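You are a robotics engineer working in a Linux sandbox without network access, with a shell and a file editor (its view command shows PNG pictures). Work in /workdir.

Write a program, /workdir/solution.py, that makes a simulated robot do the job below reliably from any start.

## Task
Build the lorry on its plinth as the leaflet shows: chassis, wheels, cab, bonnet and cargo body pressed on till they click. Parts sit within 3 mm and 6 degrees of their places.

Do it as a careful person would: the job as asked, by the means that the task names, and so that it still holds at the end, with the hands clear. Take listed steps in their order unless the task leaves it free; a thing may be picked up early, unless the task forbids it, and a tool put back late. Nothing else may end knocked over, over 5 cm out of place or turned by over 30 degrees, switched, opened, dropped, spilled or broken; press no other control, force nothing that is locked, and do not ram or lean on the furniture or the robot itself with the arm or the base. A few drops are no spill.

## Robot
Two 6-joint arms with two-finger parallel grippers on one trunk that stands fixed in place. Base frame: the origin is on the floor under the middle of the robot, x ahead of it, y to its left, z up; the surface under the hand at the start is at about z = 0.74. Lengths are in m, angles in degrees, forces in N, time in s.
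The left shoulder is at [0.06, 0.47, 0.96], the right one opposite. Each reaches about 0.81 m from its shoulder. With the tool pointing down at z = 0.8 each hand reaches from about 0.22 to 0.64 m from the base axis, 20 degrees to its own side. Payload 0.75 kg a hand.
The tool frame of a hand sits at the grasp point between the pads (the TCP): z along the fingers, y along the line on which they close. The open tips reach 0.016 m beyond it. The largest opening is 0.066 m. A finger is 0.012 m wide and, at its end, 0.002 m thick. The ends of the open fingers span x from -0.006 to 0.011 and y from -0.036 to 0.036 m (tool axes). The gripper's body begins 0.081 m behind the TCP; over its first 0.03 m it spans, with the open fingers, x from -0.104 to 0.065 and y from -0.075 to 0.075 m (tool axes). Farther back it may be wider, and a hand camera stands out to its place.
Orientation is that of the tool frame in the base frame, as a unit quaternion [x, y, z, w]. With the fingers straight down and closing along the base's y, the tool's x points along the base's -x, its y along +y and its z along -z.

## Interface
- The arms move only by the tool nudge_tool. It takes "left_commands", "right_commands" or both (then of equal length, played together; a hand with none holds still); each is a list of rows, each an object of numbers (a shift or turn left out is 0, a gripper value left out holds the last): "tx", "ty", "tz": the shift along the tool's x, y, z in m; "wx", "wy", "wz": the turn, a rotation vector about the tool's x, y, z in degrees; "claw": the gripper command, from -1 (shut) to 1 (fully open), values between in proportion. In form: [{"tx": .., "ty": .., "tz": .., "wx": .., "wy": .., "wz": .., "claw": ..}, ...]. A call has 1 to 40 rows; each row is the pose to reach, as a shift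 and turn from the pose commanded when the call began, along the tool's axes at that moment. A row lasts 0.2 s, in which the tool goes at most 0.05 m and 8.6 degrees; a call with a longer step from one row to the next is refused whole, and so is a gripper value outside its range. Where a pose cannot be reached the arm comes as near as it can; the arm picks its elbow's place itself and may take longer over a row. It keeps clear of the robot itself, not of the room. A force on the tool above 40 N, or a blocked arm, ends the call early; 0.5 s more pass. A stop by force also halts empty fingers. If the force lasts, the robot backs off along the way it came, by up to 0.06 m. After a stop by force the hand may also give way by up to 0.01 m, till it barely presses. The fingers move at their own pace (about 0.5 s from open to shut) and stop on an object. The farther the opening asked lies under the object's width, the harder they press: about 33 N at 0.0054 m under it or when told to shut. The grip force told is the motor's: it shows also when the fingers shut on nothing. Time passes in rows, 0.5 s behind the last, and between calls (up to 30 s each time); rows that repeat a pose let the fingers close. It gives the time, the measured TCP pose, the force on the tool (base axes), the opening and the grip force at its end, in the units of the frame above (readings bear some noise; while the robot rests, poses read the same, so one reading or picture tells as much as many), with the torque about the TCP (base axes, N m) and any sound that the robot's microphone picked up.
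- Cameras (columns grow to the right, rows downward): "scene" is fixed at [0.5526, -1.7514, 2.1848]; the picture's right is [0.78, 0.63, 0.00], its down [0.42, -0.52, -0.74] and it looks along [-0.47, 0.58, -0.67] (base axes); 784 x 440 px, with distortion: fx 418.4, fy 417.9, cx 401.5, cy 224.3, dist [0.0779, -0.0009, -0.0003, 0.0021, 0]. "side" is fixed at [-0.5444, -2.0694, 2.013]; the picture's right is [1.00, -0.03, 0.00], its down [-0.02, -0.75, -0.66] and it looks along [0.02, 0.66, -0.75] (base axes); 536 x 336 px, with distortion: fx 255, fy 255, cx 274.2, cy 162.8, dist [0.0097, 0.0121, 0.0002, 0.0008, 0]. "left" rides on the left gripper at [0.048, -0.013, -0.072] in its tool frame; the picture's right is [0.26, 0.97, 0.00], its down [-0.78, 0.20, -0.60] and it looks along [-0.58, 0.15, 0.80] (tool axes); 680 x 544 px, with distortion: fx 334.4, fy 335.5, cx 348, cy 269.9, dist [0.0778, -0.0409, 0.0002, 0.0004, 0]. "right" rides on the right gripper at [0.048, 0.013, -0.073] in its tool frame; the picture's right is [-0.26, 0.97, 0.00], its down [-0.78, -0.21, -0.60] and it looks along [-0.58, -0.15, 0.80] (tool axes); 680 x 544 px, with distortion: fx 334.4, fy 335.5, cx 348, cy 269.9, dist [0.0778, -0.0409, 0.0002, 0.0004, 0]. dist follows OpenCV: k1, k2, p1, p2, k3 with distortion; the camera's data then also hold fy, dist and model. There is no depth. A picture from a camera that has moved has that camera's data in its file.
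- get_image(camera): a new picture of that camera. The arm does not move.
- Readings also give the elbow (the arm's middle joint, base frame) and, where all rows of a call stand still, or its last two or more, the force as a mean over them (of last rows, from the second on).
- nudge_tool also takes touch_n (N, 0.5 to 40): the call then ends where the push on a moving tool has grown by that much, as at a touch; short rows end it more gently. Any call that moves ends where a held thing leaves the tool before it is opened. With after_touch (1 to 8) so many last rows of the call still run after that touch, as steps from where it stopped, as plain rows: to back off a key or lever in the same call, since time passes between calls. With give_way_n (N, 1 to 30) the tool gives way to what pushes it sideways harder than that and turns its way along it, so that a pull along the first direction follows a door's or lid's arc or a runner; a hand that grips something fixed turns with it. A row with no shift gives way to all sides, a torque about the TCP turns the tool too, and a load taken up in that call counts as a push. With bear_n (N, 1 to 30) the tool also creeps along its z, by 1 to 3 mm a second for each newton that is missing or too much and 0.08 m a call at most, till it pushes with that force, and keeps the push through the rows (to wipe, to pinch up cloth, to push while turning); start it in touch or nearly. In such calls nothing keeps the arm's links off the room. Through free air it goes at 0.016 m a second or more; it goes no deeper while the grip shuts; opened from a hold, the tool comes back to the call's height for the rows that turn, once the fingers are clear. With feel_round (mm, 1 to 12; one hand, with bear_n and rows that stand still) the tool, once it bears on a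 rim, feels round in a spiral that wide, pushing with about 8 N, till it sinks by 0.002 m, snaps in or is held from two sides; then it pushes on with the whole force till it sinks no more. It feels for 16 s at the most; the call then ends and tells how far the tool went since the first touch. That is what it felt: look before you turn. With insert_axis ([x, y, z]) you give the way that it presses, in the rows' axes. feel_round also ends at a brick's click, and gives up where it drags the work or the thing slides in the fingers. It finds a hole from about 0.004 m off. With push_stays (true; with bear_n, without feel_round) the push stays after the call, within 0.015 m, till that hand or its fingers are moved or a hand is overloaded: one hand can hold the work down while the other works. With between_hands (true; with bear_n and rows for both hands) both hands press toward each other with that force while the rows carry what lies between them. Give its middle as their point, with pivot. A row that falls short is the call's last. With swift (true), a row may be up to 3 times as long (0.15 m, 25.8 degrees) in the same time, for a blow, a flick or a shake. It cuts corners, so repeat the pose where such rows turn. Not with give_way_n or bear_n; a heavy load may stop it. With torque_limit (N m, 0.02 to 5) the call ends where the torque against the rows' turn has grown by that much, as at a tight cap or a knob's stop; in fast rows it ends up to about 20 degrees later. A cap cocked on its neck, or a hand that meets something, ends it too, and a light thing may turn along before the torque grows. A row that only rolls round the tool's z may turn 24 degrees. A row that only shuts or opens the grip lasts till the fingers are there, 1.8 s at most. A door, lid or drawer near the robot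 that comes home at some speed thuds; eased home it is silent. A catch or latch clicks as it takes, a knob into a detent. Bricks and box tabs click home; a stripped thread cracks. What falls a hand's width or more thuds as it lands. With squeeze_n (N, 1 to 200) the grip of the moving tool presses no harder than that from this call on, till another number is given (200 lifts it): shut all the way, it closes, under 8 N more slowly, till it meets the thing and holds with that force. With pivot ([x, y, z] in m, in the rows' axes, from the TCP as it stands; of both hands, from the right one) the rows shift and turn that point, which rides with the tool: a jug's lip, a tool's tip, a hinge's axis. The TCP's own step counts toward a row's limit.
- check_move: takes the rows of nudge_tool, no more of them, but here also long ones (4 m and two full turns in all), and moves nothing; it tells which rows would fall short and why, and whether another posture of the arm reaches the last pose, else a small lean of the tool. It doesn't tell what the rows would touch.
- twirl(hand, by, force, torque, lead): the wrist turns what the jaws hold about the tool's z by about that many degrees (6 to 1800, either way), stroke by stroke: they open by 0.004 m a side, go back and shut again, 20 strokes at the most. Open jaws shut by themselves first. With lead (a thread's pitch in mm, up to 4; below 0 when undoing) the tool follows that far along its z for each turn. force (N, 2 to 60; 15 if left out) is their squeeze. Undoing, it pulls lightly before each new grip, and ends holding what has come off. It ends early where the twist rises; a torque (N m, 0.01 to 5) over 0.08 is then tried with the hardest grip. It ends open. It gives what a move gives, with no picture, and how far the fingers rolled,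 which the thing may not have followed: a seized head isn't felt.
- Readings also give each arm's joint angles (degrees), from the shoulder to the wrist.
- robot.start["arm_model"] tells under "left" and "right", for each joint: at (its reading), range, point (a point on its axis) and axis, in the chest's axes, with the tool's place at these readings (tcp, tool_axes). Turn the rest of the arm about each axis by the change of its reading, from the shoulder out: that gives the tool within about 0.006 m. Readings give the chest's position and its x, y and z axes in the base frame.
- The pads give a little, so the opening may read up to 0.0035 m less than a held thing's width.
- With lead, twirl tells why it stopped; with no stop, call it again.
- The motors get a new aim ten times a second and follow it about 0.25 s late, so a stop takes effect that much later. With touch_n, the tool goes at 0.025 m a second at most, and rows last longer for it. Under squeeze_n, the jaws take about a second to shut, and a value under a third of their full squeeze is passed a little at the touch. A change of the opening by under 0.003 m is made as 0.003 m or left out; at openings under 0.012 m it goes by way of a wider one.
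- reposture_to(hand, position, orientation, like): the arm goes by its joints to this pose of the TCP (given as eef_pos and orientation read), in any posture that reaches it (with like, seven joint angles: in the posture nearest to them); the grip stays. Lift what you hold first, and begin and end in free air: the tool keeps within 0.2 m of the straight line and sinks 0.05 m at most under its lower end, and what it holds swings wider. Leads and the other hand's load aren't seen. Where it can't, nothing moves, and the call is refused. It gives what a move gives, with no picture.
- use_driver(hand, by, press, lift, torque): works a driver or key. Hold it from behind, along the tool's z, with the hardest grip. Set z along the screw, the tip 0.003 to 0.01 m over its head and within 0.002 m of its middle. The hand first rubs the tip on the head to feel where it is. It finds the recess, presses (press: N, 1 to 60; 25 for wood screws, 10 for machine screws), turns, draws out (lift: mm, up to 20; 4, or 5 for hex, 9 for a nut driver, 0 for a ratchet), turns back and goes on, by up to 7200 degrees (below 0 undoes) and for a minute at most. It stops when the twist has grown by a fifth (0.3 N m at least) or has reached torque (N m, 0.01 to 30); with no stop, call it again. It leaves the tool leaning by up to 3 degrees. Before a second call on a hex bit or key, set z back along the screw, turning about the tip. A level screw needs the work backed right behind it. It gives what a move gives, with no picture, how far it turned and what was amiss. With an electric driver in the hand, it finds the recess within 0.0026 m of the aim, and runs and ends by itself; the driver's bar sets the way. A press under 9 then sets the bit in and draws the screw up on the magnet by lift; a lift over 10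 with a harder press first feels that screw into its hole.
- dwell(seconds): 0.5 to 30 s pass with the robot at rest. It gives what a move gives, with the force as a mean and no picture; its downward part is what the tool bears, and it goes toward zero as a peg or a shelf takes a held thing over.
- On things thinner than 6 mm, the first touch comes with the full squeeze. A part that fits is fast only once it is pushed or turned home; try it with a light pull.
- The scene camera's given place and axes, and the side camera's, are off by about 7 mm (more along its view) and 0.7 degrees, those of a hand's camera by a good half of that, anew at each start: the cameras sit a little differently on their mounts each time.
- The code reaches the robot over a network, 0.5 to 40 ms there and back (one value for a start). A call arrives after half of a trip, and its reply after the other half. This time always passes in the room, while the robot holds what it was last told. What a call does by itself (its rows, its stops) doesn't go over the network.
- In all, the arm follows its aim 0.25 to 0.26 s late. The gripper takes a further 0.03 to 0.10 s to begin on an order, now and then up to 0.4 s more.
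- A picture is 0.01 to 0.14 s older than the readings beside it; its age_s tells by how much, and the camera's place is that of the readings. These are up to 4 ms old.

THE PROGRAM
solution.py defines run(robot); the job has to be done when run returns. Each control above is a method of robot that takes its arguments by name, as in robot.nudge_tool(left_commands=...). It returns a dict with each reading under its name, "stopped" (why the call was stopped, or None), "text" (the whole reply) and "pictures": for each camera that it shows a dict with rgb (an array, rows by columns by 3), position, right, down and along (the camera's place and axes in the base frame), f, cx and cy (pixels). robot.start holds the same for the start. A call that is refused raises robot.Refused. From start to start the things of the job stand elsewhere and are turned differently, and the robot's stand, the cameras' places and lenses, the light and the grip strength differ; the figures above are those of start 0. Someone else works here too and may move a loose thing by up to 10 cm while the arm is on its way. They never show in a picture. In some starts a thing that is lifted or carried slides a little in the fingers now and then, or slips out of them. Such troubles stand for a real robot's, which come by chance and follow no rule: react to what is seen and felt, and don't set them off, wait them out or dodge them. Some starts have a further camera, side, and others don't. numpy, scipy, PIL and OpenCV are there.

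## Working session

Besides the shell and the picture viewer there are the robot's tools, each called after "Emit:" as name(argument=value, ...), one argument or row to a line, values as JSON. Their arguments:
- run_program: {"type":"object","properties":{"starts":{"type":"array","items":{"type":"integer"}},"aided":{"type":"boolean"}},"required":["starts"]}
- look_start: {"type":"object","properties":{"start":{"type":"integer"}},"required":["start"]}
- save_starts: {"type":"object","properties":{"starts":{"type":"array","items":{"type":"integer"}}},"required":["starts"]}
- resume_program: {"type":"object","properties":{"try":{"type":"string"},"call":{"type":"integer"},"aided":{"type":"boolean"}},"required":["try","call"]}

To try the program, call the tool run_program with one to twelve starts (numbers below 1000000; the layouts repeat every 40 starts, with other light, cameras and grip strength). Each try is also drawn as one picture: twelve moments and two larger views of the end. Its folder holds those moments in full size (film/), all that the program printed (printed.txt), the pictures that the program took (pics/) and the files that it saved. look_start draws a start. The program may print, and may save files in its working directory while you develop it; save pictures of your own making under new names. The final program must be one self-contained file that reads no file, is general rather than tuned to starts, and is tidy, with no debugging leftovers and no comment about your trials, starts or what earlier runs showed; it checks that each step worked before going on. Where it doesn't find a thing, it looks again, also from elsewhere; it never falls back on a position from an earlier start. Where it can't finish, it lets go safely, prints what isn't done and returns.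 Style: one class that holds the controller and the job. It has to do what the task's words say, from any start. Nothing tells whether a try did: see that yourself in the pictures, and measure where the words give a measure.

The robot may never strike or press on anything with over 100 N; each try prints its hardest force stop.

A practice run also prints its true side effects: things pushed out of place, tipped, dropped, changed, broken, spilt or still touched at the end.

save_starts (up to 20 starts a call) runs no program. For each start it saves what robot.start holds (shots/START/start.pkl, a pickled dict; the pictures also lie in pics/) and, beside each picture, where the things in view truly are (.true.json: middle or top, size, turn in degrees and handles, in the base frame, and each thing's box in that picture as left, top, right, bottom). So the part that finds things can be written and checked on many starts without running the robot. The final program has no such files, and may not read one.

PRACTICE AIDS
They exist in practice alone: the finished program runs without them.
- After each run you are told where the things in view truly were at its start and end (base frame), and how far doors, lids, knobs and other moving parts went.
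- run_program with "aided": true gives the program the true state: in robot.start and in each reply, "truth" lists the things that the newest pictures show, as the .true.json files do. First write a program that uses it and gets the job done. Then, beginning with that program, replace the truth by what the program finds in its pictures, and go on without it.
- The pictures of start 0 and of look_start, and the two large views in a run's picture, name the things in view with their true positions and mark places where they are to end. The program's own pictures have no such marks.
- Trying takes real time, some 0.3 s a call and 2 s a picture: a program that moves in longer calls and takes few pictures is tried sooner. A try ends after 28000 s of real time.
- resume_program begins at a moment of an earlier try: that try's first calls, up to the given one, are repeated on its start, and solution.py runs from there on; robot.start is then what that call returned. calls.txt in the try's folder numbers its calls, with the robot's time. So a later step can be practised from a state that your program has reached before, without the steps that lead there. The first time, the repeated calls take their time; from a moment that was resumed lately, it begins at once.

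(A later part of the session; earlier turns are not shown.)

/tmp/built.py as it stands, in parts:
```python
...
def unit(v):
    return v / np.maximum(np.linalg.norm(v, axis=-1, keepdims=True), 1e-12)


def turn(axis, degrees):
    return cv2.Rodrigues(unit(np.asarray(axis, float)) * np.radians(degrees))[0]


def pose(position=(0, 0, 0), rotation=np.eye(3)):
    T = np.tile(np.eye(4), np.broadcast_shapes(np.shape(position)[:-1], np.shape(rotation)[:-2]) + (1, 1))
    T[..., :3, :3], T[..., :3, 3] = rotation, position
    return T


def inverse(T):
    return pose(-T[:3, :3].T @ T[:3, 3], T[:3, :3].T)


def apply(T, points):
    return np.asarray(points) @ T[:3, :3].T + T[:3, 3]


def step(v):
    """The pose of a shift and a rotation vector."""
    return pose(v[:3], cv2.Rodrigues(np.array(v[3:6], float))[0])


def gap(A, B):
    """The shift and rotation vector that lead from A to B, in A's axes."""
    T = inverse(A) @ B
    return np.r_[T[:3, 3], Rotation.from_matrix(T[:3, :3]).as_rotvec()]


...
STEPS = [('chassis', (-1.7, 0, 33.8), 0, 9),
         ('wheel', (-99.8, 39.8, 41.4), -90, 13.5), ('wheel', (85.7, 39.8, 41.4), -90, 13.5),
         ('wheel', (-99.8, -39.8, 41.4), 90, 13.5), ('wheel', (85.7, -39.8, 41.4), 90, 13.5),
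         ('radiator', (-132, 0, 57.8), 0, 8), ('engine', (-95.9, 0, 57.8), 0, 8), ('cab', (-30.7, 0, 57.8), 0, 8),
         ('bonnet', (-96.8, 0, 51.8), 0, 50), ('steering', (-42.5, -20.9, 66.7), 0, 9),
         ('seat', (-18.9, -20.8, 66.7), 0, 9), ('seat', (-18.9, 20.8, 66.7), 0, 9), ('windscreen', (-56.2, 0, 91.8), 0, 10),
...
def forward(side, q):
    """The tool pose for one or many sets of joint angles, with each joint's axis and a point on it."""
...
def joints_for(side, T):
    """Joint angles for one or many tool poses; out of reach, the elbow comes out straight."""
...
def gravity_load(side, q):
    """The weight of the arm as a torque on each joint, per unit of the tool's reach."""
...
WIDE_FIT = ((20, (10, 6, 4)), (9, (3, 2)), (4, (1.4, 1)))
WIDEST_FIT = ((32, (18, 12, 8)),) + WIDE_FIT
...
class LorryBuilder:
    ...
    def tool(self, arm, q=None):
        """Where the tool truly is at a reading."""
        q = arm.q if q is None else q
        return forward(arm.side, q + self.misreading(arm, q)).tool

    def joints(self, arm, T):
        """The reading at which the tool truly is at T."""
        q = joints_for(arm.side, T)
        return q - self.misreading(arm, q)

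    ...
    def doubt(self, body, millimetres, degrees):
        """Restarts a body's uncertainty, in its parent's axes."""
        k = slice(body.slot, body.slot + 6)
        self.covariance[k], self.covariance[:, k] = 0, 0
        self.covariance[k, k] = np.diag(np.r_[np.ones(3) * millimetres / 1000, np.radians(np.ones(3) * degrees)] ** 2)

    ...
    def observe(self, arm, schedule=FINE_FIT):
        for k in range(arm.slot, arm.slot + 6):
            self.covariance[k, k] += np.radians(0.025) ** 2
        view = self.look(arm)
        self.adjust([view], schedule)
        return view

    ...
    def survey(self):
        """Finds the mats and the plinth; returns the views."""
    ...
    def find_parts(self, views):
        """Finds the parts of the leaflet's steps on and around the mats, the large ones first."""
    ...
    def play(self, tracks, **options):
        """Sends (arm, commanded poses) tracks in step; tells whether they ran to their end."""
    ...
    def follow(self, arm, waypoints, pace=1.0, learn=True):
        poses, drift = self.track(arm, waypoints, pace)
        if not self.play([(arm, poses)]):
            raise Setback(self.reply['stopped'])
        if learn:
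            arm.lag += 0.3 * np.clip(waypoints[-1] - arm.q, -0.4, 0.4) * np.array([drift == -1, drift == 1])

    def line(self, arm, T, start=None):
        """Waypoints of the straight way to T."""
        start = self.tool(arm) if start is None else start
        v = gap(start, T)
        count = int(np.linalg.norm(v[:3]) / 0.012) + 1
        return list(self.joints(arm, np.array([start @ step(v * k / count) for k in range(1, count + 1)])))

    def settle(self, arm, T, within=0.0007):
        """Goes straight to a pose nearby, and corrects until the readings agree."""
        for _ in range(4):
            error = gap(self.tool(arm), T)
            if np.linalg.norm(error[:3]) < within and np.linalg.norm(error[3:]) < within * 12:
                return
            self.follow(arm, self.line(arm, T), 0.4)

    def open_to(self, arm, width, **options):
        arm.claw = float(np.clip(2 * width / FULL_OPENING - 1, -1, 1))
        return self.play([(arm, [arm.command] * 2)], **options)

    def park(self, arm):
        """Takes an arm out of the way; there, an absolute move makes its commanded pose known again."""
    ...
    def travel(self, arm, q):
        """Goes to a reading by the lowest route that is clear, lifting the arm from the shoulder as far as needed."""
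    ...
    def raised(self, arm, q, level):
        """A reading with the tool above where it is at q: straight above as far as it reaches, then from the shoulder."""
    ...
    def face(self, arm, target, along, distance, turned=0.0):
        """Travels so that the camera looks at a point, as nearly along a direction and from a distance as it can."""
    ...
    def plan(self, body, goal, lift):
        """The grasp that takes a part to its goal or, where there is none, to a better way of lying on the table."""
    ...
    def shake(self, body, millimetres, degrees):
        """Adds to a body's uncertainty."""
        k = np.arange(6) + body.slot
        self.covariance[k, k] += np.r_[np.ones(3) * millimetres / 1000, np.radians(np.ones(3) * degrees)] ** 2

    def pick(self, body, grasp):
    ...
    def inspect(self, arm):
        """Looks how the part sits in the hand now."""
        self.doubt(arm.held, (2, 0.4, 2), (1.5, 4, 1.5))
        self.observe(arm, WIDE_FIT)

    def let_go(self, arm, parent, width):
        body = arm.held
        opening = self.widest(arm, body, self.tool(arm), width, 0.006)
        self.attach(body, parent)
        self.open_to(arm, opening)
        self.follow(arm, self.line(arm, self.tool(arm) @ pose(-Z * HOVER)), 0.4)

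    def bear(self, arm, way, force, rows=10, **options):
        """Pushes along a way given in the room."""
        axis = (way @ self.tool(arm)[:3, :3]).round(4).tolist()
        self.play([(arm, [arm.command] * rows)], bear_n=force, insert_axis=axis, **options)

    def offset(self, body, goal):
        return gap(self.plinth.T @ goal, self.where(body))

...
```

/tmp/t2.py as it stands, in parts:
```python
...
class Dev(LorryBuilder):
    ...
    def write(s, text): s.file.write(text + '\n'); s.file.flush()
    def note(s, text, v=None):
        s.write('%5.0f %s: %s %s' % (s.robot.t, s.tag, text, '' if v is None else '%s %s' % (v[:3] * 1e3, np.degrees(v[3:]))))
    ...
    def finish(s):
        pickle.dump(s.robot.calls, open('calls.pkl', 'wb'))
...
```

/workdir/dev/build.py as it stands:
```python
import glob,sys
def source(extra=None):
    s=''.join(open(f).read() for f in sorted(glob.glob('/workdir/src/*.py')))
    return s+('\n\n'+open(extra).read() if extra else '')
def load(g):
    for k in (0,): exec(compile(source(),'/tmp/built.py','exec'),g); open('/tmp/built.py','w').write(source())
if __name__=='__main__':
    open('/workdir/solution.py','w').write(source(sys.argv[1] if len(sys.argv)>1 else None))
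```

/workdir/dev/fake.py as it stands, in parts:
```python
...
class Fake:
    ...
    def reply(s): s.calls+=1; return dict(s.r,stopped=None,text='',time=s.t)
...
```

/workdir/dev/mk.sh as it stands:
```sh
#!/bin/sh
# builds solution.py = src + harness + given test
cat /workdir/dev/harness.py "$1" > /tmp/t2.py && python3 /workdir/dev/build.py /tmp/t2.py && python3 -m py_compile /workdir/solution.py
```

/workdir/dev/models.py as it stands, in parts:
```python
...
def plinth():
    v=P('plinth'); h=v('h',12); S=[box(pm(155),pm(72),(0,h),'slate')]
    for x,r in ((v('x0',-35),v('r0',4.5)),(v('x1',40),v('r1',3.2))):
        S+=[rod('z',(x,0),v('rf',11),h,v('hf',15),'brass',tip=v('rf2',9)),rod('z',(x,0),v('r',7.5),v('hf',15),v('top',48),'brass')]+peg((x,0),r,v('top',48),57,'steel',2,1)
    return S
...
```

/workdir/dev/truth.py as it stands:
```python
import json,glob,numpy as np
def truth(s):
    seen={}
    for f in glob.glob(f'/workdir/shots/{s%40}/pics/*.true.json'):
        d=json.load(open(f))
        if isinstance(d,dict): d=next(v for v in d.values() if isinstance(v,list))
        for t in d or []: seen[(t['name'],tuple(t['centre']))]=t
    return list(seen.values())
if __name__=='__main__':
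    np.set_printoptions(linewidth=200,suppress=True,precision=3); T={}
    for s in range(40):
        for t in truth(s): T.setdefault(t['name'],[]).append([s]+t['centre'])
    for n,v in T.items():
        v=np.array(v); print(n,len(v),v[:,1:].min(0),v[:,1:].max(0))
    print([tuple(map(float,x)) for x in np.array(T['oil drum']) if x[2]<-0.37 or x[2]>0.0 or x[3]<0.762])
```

View /tmp/a.png

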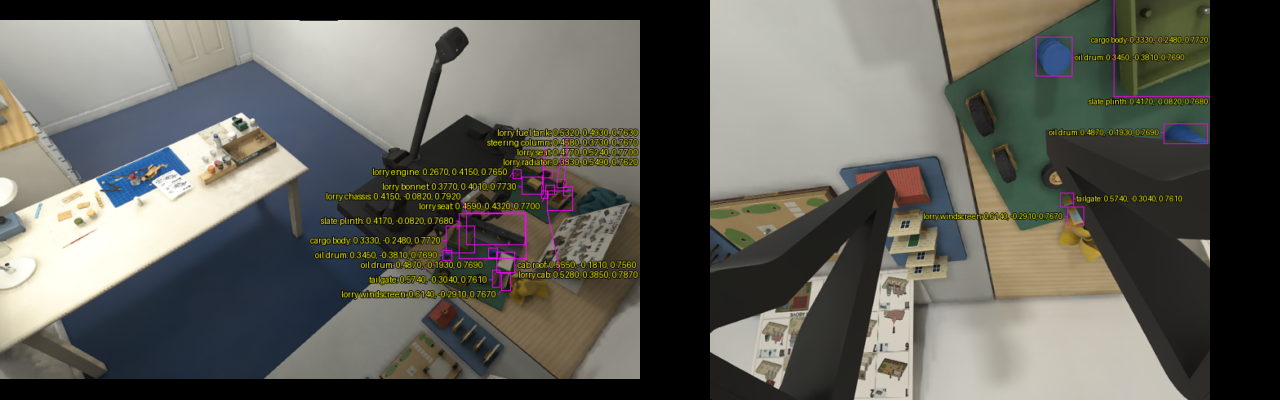

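```bash
cd /workdir && cat > dev/stiff.py <<'E'
"""regress joint stiffness from logged calls"""
from replay import *
def series(folder):
    calls=pickle.load(open(f'/workdir/runs/{folder}/calls.pkl','rb')); cmd={}; out=[]; clean={}
    for n,name,k,r in calls:
        for h,side in (('left',1),('right',-1)):
            T=pose(r[h+'_eef_pos'],Rotation.from_quat(r[h+'_orientation']).as_matrix())
            if name=='reposture_to' and k['hand']==h: cmd[h]=pose(k['position'],Rotation.from_quat(k['orientation']).as_matrix()); clean[h]=True
            elif h+'_commands' in k:
                row=k[h+'_commands'][-1]; v=np.array([row[a] for a in('tx','ty','tz','wx','wy','wz')])*([1]*3+[np.pi/180]*3)
                cmd[h]=cmd[h]@step(v)
                if 'bear_n' in k: clean[h]=False
                if 'now the measured' in r['text']: cmd[h]=T; clean[h]=True
            else: continue
            q=joints_for(side,T); ch=forward(side,q)
            J=np.c_[np.cross(ch.axes,ch.tool[:3,3]-ch.points),ch.axes]
            w=np.r_[r.get(h+'_mean force',r[h+'_force']),r[h+'_ft_torque']]
            out.append(Record(n=n,side=side,q=q,cmd=cmd[h],T=T,J=J,w=w,tau=J@w,clean=clean[h],d=q-joints_for(side,cmd[h]),k=k,g=gravity_load(side,q)))
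    return out
if __name__=='__main__':
    for f in sys.argv[1:]:
        S=series(f)
        dirty=[s for s in S if not s.clean and 'bear_n' not in s.k]
        if dirty:
            free=[s for s in dirty if np.linalg.norm(s.w[:3])<3]
            E=np.median([s.T[:3,3]-s.cmd[:3,3] for s in free],0)-np.median([s.T[:3,3]-s.cmd[:3,3] for s in S if s.clean and s.n>35],0); print('E',E*1e3)
            for s in dirty: s.d=s.q-joints_for(s.side,pose(E)@s.cmd)
        for s in S:
            if s.n>44 and 'bear_n' not in s.k: print(s.n,s.d,s.tau,s.w)
E
OMP_NUM_THREADS=1 python3 dev/stiff.py 011_start6 | cut -c1-170 | tail -42
```

```text
E [  1.17  -3.42 -11.34]
45 [ 0.    1.63  0.46  0.19 -0.14 -0.15] [ 0.14  0.5  -0.48 -0.04 -0.64 -0.05] [ 2.4  -2.7  -1.7   0.08  0.   -0.04]
47 [ 0.    1.61  0.67 -0.05 -0.26 -0.05] [-0.38  1.07  0.61 -0.11  0.04 -0.02] [ 0.3   0.7  -1.9  -0.03 -0.05 -0.02]
48 [ 0.02  1.66  0.66 -0.05 -0.12 -0.04] [-0.15  0.49  0.31 -0.05  0.02 -0.  ] [-0.1   0.5  -0.9  -0.05 -0.07 -0.01]
49 [ 0.02  1.54  0.62  0.03 -0.18 -0.08] [ 0.41  0.57  0.09  0.12 -0.2  -0.01] [ 0.1  -1.1  -1.3  -0.02 -0.04 -0.01]
50 [-0.02  1.63  0.16  0.13  0.13 -0.07] [-0.04  0.29 -0.76 -0.06 -0.79  0.01] [ 3.1  -3.1  -1.5   0.07  0.01  0.02]
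52 [ 0.03  0.9   1.1   0.04 -0.32 -0.07] [ 0.19  0.63  1.16  0.05  0.7  -0.  ] [-3.1   2.7  -0.2  -0.05 -0.12 -0.01]
59 [-0.17  0.45  2.97  0.02 -3.14 -0.07] [ 0.1  -2.67 -0.8  -0.05  0.51 -0.01] [-1.81  1.56  5.64  0.14  0.09  0.01]
60 [ 0.01  1.99  3.03 -0.11 -2.92  0.28] [-0.09  0.39  0.44 -0.04  0.17 -0.02] [-0.7   1.   -0.5  -0.04 -0.07 -0.02]
62 [-0.13  1.45  3.67 -0.12 -3.21  0.12] [-0.44  1.26  1.4  -0.06  0.63  0.  ] [-1.8   3.   -1.6  -0.08 -0.05 -0.01]
63 [-0.12  1.41  3.6  -0.12 -3.1   0.12] [ 0.11  0.25  0.22  0.    0.14 -0.01] [-0.28  0.02 -0.21  0.1   0.04  0.  ]
64 [-0.7   3.37  1.14  0.92 -2.9  -1.68] [-0.27  0.19 -0.   -0.13 -0.17 -0.02] [ 0.2   1.   -1.1   0.   -0.08 -0.01]
66 [-0.92  3.45  0.47  1.37 -2.77 -2.25] [-0.15 -0.19 -0.81 -0.05 -0.37 -0.03] [ 2.    0.6  -0.4   0.01  0.05 -0.04]
67 [-0.63  3.4   0.67  1.44 -3.42 -2.77] [ 0.04 -0.31 -0.56  0.02 -0.21 -0.02] [ 1.1  -0.1   0.4   0.02  0.   -0.02]
68 [-0.79  3.07  0.8   1.27 -3.27 -2.53] [-0.12 -0.29 -0.81 -0.01 -0.37 -0.01] [ 1.8   0.4  -0.1   0.02  0.   -0.01]
69 [-0.58  3.06  0.67  0.97 -2.9  -2.02] [ 0.24 -0.46 -0.38  0.1  -0.01 -0.01] [ 0.4  -0.8   1.5   0.    0.03 -0.01]
71 [-0.67  3.8   0.2   1.06 -2.55 -1.92] [-0.07 -0.17 -0.9   0.   -0.36 -0.  ] [ 2.4   0.2  -0.6   0.02  0.13 -0.02]
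72 [-0.82  3.48  0.84  1.25 -2.9  -2.27] [ 0.39  0.13  0.43  0.03  0.33 -0.06] [-0.8  -1.1   0.5  -0.02  0.11 -0.07]
73 [-0.74  3.15  0.55  0.96 -2.77 -1.98] [ 0.11 -0.12  0.25  0.01  0.24 -0.01] [-0.7  -0.3   1.2   0.    0.09 -0.02]
74 [-0.84  3.38  0.5   0.67 -2.84 -1.66] [-0.07 -0.07  0.38 -0.1   0.17 -0.03] [-1.2   0.4   0.9   0.04 -0.04 -0.03]
76 [-0.77  2.87  0.8   1.04 -3.1  -2.34] [ 0.16 -0.19 -0.18  0.06  0.06 -0.01] [ 0.4  -0.5   0.8  -0.02  0.11 -0.02]
77 [-0.7   2.98  0.53  0.45 -2.77 -1.55] [-0.14 -0.2  -0.24 -0.02 -0.    0.  ] [ 0.5   0.5   0.7  -0.05  0.1  -0.01]
78 [-0.8   3.02  1.05  0.91 -3.11 -2.27] [0.18 0.12 0.49 0.06 0.35 0.01] [-1.   -0.6   0.7  -0.03  0.12  0.  ]
79 [-0.83  2.81  0.71  1.01 -3.06 -2.19] [-0.   -0.18 -0.16  0.01 -0.09 -0.01] [ 0.1   0.    0.3   0.   -0.07  0.  ]
80 [-0.83  2.92  0.71  1.24 -3.21 -2.4 ] [ 0.04 -0.23  0.02 -0.01  0.02 -0.02] [-0.5  -0.08  0.8   0.02 -0.09 -0.01]
81 [-0.95  2.71  0.7   0.82 -2.83 -2.08] [-0.25 -0.09 -0.21 -0.04 -0.12  0.01] [ 0.4   0.8   0.   -0.04 -0.02  0.01]
82 [ 0.01  1.08  1.83  0.92 -1.43 -0.76] [ 0.41 -7.13 -0.95  0.51  2.19  0.17] [-6.3   5.1  19.5   0.19 -0.08  0.14]
84 [-0.38  0.92  1.67 -0.1  -1.84 -0.06] [-0.62 -5.08 -1.51 -0.01  0.91  0.13] [-1.3   3.1  12.4   0.2  -0.11  0.1 ]
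85 [-0.14  0.94  1.75  0.45 -2.26 -1.01] [ 0.23 -6.67 -2.67  0.38  0.74  0.04] [-1.5   0.9  15.2   0.18 -0.14  0.01]
86 [-0.27  0.96  1.8   0.68 -2.21 -0.68] [ 0.   -3.57 -1.53  0.22  0.33  0.02] [-0.4   0.4   8.    0.06 -0.04  0.01]
87 [-0.03  1.03  1.67  0.17 -2.33 -0.95] [-0.07 -2.64 -1.1   0.05  0.3  -0.06] [-0.1   0.6   6.    0.06  0.   -0.08]
89 [-0.18  1.15  1.77  0.54 -1.83 -0.72] [ 0.62 -2.42  0.2   0.26  1.2   0.05] [-4.    2.4   7.3   0.11  0.02  0.02]
90 [-0.18  1.43  1.28  0.39 -1.76 -0.76] [-0.63 -1.51 -0.18 -0.17  0.51  0.05] [-0.2   2.2   4.2   0.12  0.06  0.02]
91 [-0.18  1.16  1.89  0.66 -1.91 -0.64] [ 0.54 -4.6  -1.    0.4   1.16  0.12] [-3.6   2.   11.8   0.16 -0.06  0.09]
92 [-0.08  1.23  1.82  0.08 -1.84 -0.75] [ 0.76 -1.8   0.42  0.22  1.09 -0.01] [-4.    2.1   5.8   0.08 -0.01 -0.03]
94 [0. 0. 0. 0. 0. 0.] [-0.09 -3.45 -1.58  0.03  0.19 -0.02] [ 0.    0.4   7.4   0.07 -0.19 -0.03]
```

```bash
cd /workdir
python3 - <<'E'
import pickle
for s in (5,6,28,3,17,24):
    d=pickle.load(open(f'/workdir/shots/{s}/start.pkl','rb')); print(s,d['left_eef_pos'],d['right_eef_pos'])
E
cat > dev/t_exp.py <<'E'
def run(robot):
    b = Dev(robot)
    key = round(robot.start['left_eef_pos'][0] * 1e4) + round(robot.start['right_eef_pos'][1] * 1e4)
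    variant = key % 3
    b.write('variant %d' % variant)
    def force(arm): return np.array(b.reply.get(arm.name + '_mean force', b.reply[arm.name + '_force']))
    def shift(arm, v, rot=np.eye(3)):
        T = pose(arm.command[:3, 3] + v, rot @ arm.command[:3, :3])
        b.play([(arm, [T] * 4)])
    def ramp(arm, way, levels, note):
        for f in levels:
            err = -way * f - force(arm)
            shift(arm, -np.clip(err * 0.0006, -0.004, 0.004))
            note(f)
            if b.reply['stopped']: break
    def side_view(tag):
        b.tag = tag
        for x in (-0.035, 0.04):
            try:
                b.face(b.right, apply(b.plinth.T, (x, 0, 0.048)), np.array([0.1, 1, -0.35]), 0.17)
                b.observe(b.right, WIDE_FIT)
                b.note('chassis', b.offset(b.parts[0], b.goal(0)))
            except Setback as e: b.write(str(e))
        b.park(b.right)
    def poke(arm, point, lean=20):
        away = unit(np.r_[point[:2] - [0.06, 0.47 * arm.side], 0])
        z = -Z * np.cos(np.radians(lean)) + away * np.sin(np.radians(lean))
        y = unit(np.cross(Z, away)); R = np.array([np.cross(y, z), y, z]).T
        T = pose(point - R @ [0.0036, 0, 0.0157], R)
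        b.open_to(arm, 0)
        b.travel(arm, b.joints(arm, pose(Z * 0.03) @ T)); b.observe(arm)
        b.settle(arm, pose(Z * 0.004) @ T, 0.001); b.observe(arm)
        b.follow(arm, b.line(arm, T), 0.2, learn=False)
        return T
    try:
        b.find_parts(b.survey())
        b.tag = 'chassis'
        for index in (0, 1):
            body, goal = b.parts[index], b.plinth.T @ b.goal(index)
            depth = STEPS[index][3] / 1000
            grasp = b.plan(body, goal, goal[:3, 2] * (depth + 0.015)); arm = grasp.arm
            b.park(arm); b.pick(body, grasp)
            target = lambda h: b.plinth.T @ b.goal(index) @ grasp.end @ pose(Z * h) @ inverse(body.T)
            off = lambda: b.offset(body, b.goal(index) @ grasp.end)
            b.travel(arm, b.joints(arm, target(depth + 0.015))); b.inspect(arm)
            for _ in range(2): b.settle(arm, target(depth + 0.003), 0.0005); b.observe(arm)
            b.note('before', off())
            b.follow(arm, b.line(arm, target(0.001)), 0.12, learn=False); b.note('down', off())
            way = -goal[:3, 2]
            if off()[2] > depth - 0.004:
                b.bear(arm, way, 6, 2, feel_round=4); b.note('felt', off())
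            if index == 0:
                if variant == 0:
                    b.bear(arm, way, 30, 2, feel_round=2); b.note('felt 30', off())
                else:
                    ramp(arm, way, (6, 10, 14, 18, 18), lambda f: b.note('ramp %d' % f, off()))
                    if variant == 1:
                        for v in (X, -X, -X, X, Y, -Y, -Y, Y, Z, -Z): shift(arm, v * 0.004); b.note('shift', off())
                        for a in (X, Y, Z):
                            for s in (1, -2, 1): shift(arm, 0 * Z, turn(a, 2.0 * s)); b.note('turn', off())
                    ramp(arm, way, (22, 25, 28, 30, 32, 34, 36, 37), lambda f: b.note('ramp %d' % f, off()))
                    ramp(arm, way, (25, 18, 12, 6, 3, 1, 0), lambda f: b.note('ramp %d' % f, off()))
            else:
                T = poke(b.right, apply(b.plinth.T, (-0.04, -0.055, 0.0117)), 25)
                ramp(b.right, -Z, (6, 12, 18, 24, 28, 28, 28), lambda f: b.note('brace %d' % f, gap(T, b.tool(b.right))))
                ramp(arm, way, (4, 7, 10, 13, 16, 19, 22, 25, 27, 29, 29), lambda f: b.note('ramp %d' % f, off()))
                ramp(arm, way, (20, 14, 8, 4, 1, 0), lambda f: b.note('ramp %d' % f, off()))
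            b.shake(b.plinth, (2, 2, 0), (0, 0, 1)); b.shake(body, (1, 0.2, 1), (1, 2, 1)); b.observe(arm, WIDE_FIT); b.note('seen', off())
            b.let_go(arm, b.plinth, grasp.width); b.doubt(body, 1, 1); b.observe(arm); b.note('result', off())
            body.T = body.T @ inverse(grasp.end)
            b.follow(arm, [b.raised(arm, arm.q, b.tool(arm)[2, 3] + 0.05)]); b.park(arm)
            if index == 0: side_view('side'); b.tag = 'wheel'
        b.tag = 'drag'; before = b.plinth.T.copy()
        for k in range(10):
            shift(b.right, np.array([-0.004, 0, 0])); b.note('drag', gap(T, b.tool(b.right)))
            if b.reply['stopped']: break
        b.right.command = b.right.command
        b.follow(b.right, b.line(b.right, pose(Z * 0.04) @ b.tool(b.right)), 0.3, learn=False)
        b.shake(b.plinth, (15, 15, 0), (0, 0, 5)); b.observe(b.right, WIDEST_FIT); b.note('plinth moved', gap(before, b.plinth.T))
    except Exception:
        b.write(traceback.format_exc()); print(traceback.format_exc()[-300:])
    b.finish()
E
sh dev/mk.sh dev/t_exp.py; python3 - <<'E'
import pickle
for s in range(40):
    d=pickle.load(open(f'/workdir/shots/{s}/start.pkl','rb')); print(s,(round(d['left_eef_pos'][0]*1e4)+round(d['right_eef_pos'][1]*1e4))%3,end=' | ')
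E
```

```text
5 [0.3316, 0.3513, 1.0345] [0.2857, 0.0444, 0.9503]
6 [0.334, 0.2991, 1.028] [0.3536, -0.0099, 0.9844]
28 [0.3963, 0.4325, 1.023] [0.287, 0.0345, 0.9501]
3 [0.2965, 0.4219, 1.0443] [0.2875, 0.0316, 0.9504]
17 [0.3806, 0.3771, 1.0248] [0.2897, 0.0074, 1.0067]
24 [0.3453, 0.3459, 0.9993] [0.3959, -0.6048, 0.9747]
0 0 | 1 0 | 2 1 | 3 2 | 4 2 | 5 1 | 6 1 | 7 0 | 8 1 | 9 2 | 10 0 | 11 0 | 12 0 | 13 1 | 14 0 | 15 2 | 16 1 | 17 1 | 18 1 | 19 2 | 20 1 | 21 1 | 22 2 | 23 0 | 24 0 | 25 1 | 26 1 | 27 0 | 28 0 | 29 2 | 30 1 | 31 0 | 32 2 | 33 2 | 34 2 | 35 1 | 36 0 | 37 2 | 38 0 | 39 2 | 
```

Emit:
run_program(
  starts=[5,28,9,6],
)

```text
start 5: the program ran to its end; ended at 317 s after 174 calls; force stops 0; side effects: none; picture: runs/012_start5/film.png
truly, at the start (base frame, m): slate plinth middle [0.4, 0.106, 0.768], turned -94.0 degrees; lorry engine middle [0.267, 0.415, 0.765], turned 78.0 degrees; lorry radiator middle [0.383, 0.549, 0.762], turned 7.0 degrees; lorry seat middle [0.477, 0.524, 0.77], turned -55.0 degrees; lorry seat middle [0.459, 0.432, 0.77], turned -45.0 degrees; steering column middle [0.458, 0.373, 0.767], turned -90.0 degrees; lorry windscreen middle [0.549, -0.204, 0.767], turned -88.0 degrees; cab roof middle [0.522, -0.083, 0.756], turned -88.0 degrees; lorry fuel tank middle [0.532, 0.493, 0.763], turned -90.0 degrees; oil drum middle [0.452, -0.076, 0.769], turned -115.0 degrees; oil drum middle [0.266, -0.22, 0.769], turned 68.0 degrees; tailgate middle [0.507, -0.206, 0.761], turned -88.0 degrees; lorry chassis middle [0.408, 0.267, 0.764], turned -90.0 degrees; lorry cab middle [0.528, 0.385, 0.787], turned -90.0 degrees; lorry bonnet middle [0.377, 0.401, 0.773], turned -90.0 degrees; cargo body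 middle [0.284, -0.067, 0.772], turned -2.0 degrees
truly, at the end (base frame, m): slate plinth middle [0.399, 0.104, 0.768], turned -93.0 degrees; lorry engine middle [0.267, 0.415, 0.765], turned 78.0 degrees; lorry radiator middle [0.383, 0.549, 0.762], turned 7.0 degrees; lorry seat middle [0.477, 0.524, 0.77], turned -55.0 degrees; lorry seat middle [0.459, 0.432, 0.77], turned -45.0 degrees; steering column middle [0.458, 0.373, 0.767], turned -90.0 degrees; lorry windscreen middle [0.549, -0.204, 0.767], turned -88.0 degrees; cab roof middle [0.522, -0.083, 0.756], turned -88.0 degrees; lorry fuel tank middle [0.532, 0.493, 0.763], turned -90.0 degrees; oil drum middle [0.452, -0.076, 0.769], turned -115.0 degrees; oil drum middle [0.266, -0.22, 0.769], turned 68.0 degrees; tailgate middle [0.507, -0.206, 0.761], turned -88.0 degrees; lorry chassis middle [0.397, 0.104, 0.79], turned -93.0 degrees; lorry cab middle [0.528, 0.385, 0.787], turned -90.0 degrees; lorry bonnet middle [0.377, 0.401, 0.773], turned -90.0 degrees; cargo body middle [0.284, -0.067, 0.772], turned -2.0 degrees

start 28: the program ran to its end; ended at 289 s after 138 calls; force stops 0; side effects: none; picture: runs/012_start28/film.png
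truly, at the start (base frame, m): slate plinth middle [0.37, 0.053, 0.768], turned -91.0 degrees; lorry engine middle [0.231, 0.327, 0.765], turned -168.0 degrees; lorry radiator middle [0.324, 0.295, 0.77], turned 169.0 degrees; lorry seat middle [0.293, 0.491, 0.77], turned 179.0 degrees; lorry seat middle [0.421, 0.504, 0.767], turned -52.0 degrees; steering column middle [0.352, 0.498, 0.759], turned -168.0 degrees; lorry windscreen middle [0.499, -0.252, 0.767], turned -91.0 degrees; cab roof middle [0.468, -0.121, 0.756], turned -102.0 degrees; lorry fuel tank middle [0.482, 0.443, 0.763], turned -90.0 degrees; oil drum middle [0.369, -0.072, 0.769], turned -15.0 degrees; oil drum middle [0.453, -0.363, 0.769], turned -135.0 degrees; tailgate middle [0.457, -0.251, 0.761], turned -91.0 degrees; lorry chassis middle [0.358, 0.217, 0.764], turned -90.0 degrees; lorry cab middle [0.478, 0.335, 0.787], turned -90.0 degrees; lorry bonnet middle [0.326, 0.389, 0.773], turned -5.0 degrees; cargo body middle [0.272, -0.129, 0.772], turned -91.0 degrees
truly, at the end (base frame, m): slate plinth middle [0.37, 0.054, 0.768], turned -91.0 degrees; lorry engine middle [0.231, 0.327, 0.765], turned -168.0 degrees; lorry radiator middle [0.324, 0.295, 0.77], turned 169.0 degrees; lorry seat middle [0.293, 0.491, 0.77], turned 179.0 degrees; lorry seat middle [0.421, 0.504, 0.767], turned -52.0 degrees; steering column middle [0.352, 0.498, 0.759], turned -168.0 degrees; lorry windscreen middle [0.499, -0.252, 0.767], turned -91.0 degrees; cab roof middle [0.468, -0.121, 0.756], turned -102.0 degrees; lorry fuel tank middle [0.482, 0.443, 0.763], turned -90.0 degrees; oil drum middle [0.369, -0.072, 0.769], turned -15.0 degrees; oil drum middle [0.453, -0.363, 0.769], turned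 -135.0 degrees; tailgate middle [0.457, -0.251, 0.761], turned -91.0 degrees; lorry chassis middle [0.368, 0.054, 0.79], turned -91.0 degrees; lorry cab middle [0.478, 0.335, 0.787], turned -90.0 degrees; lorry bonnet middle [0.326, 0.389, 0.773], turned -5.0 degrees; cargo body middle [0.272, -0.129, 0.772], turned -91.0 degrees

start 9: the program ran to its end; ended at 291 s after 153 calls; force stops 0; side effects: none; picture: runs/012_start9/film.png
truly, at the start (base frame, m): slate plinth middle [0.408, 0.093, 0.768], turned -92.0 degrees; lorry engine middle [0.288, 0.367, 0.765], turned -90.0 degrees; lorry radiator middle [0.378, 0.475, 0.77], turned 1.0 degrees; lorry seat middle [0.467, 0.502, 0.77], turned 13.0 degrees; lorry seat middle [0.29, 0.424, 0.77], turned 40.0 degrees; steering column middle [0.464, 0.343, 0.767], turned 72.0 degrees; lorry windscreen middle [0.55, -0.203, 0.767], turned -90.0 degrees; cab roof middle [0.528, -0.081, 0.756], turned -90.0 degrees; lorry fuel tank middle [0.532, 0.493, 0.763], turned -90.0 degrees; oil drum middle [0.436, -0.022, 0.769], turned -65.0 degrees; oil drum middle [0.508, -0.3, 0.769], turned -177.0 degrees; tailgate middle [0.508, -0.203, 0.761], turned -90.0 degrees; lorry chassis middle [0.408, 0.267, 0.764], turned -90.0 degrees; lorry cab middle [0.528, 0.385, 0.787], turned -90.0 degrees; lorry bonnet middle [0.377, 0.401, 0.773], turned -90.0 degrees; cargo body middle [0.289, -0.082, 0.772], turned 176.0 degrees
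truly, at the end (base frame, m): slate plinth middle [0.408, 0.092, 0.768], turned -92.0 degrees; lorry engine middle [0.288, 0.367, 0.765], turned -90.0 degrees; lorry radiator middle [0.378, 0.475, 0.77], turned 1.0 degrees; lorry seat middle [0.467, 0.502, 0.77], turned 12.0 degrees; lorry seat middle [0.29, 0.424, 0.77], turned 40.0 degrees; steering column middle [0.464, 0.343, 0.767], turned 72.0 degrees; lorry windscreen middle [0.55, -0.203, 0.767], turned -90.0 degrees; cab roof middle [0.528, -0.081, 0.756], turned -90.0 degrees; lorry fuel tank middle [0.532, 0.493, 0.763], turned -90.0 degrees; oil drum middle [0.436, -0.022, 0.769], turned -65.0 degrees; oil drum middle [0.508, -0.3, 0.769], turned -177.0 degrees; tailgate middle [0.508, -0.203, 0.761], turned -90.0 degrees; lorry chassis middle [0.406, 0.092, 0.79], turned -92.0 degrees; lorry cab middle [0.528, 0.385, 0.787], turned -90.0 degrees; lorry bonnet middle [0.377, 0.401, 0.773], turned -90.0 degrees; cargo body middle [0.289, -0.082, 0.772], turned 176.0 degrees

start 6: the program ran to its end; ended at 131 s after 41 calls; force stops 0; side effects: none; picture: runs/012_start6/film.png
truly, at the start (base frame, m): slate plinth middle [0.464, 0.064, 0.768], turned -91.0 degrees; lorry engine middle [0.338, 0.317, 0.765], turned -90.0 degrees; lorry radiator middle [0.332, 0.387, 0.77], turned -90.0 degrees; lorry seat middle [0.541, 0.482, 0.77], turned -51.0 degrees; lorry seat middle [0.508, 0.375, 0.77], turned -27.0 degrees; steering column middle [0.5, 0.305, 0.767], turned 128.0 degrees; lorry windscreen middle [0.585, -0.252, 0.767], turned -91.0 degrees; cab roof middle [0.566, -0.091, 0.756], turned 148.0 degrees; lorry fuel tank middle [0.615, 0.444, 0.763], turned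 -65.0 degrees; oil drum middle [0.514, -0.039, 0.754], turned 178.0 degrees; oil drum middle [0.481, -0.245, 0.769], turned 92.0 degrees; tailgate middle [0.543, -0.251, 0.761], turned -91.0 degrees; lorry chassis middle [0.458, 0.217, 0.764], turned -90.0 degrees; lorry cab middle [0.578, 0.335, 0.787], turned -90.0 degrees; lorry bonnet middle [0.427, 0.351, 0.773], turned -90.0 degrees; cargo body middle [0.338, -0.123, 0.772], turned -136.0 degrees
truly, at the end (base frame, m): slate plinth middle [0.464, 0.064, 0.768], turned -91.0 degrees; lorry engine middle [0.338, 0.317, 0.765], turned -90.0 degrees; lorry radiator middle [0.332, 0.387, 0.77], turned -90.0 degrees; lorry seat middle [0.541, 0.482, 0.77], turned -51.0 degrees; lorry seat middle [0.508, 0.375, 0.77], turned -27.0 degrees; steering column middle [0.5, 0.305, 0.767], turned 128.0 degrees; lorry windscreen middle [0.585, -0.252, 0.767], turned -91.0 degrees; cab roof middle [0.566, -0.091, 0.756], turned 148.0 degrees; lorry fuel tank middle [0.615, 0.444, 0.763], turned -65.0 degrees; oil drum middle [0.514, -0.039, 0.754], turned 178.0 degrees; oil drum middle [0.481, -0.245, 0.769], turned 92.0 degrees; tailgate middle [0.543, -0.251, 0.761], turned -91.0 degrees; lorry chassis middle [0.461, 0.208, 0.764], turned -88.0 degrees; lorry cab middle [0.578, 0.335, 0.787], turned -90.0 degrees; lorry bonnet middle [0.427, 0.351, 0.773], turned -90.0 degrees; cargo body middle [0.338, -0.123, 0.772], turned -136.0 degrees
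y", line 1103, in travel
    self.follow(arm, best[2][1:])
    ~~~~~~~~~~~^^^^^^^^^^^^^^^^^^
  File "solution.py", line 1031, in follow
    raise Setback(self.reply['stopped'])
<run_path>.Setback: stopped in row 6 (left hand): the held thing left the tool; the commanded pose is now the measured one
```

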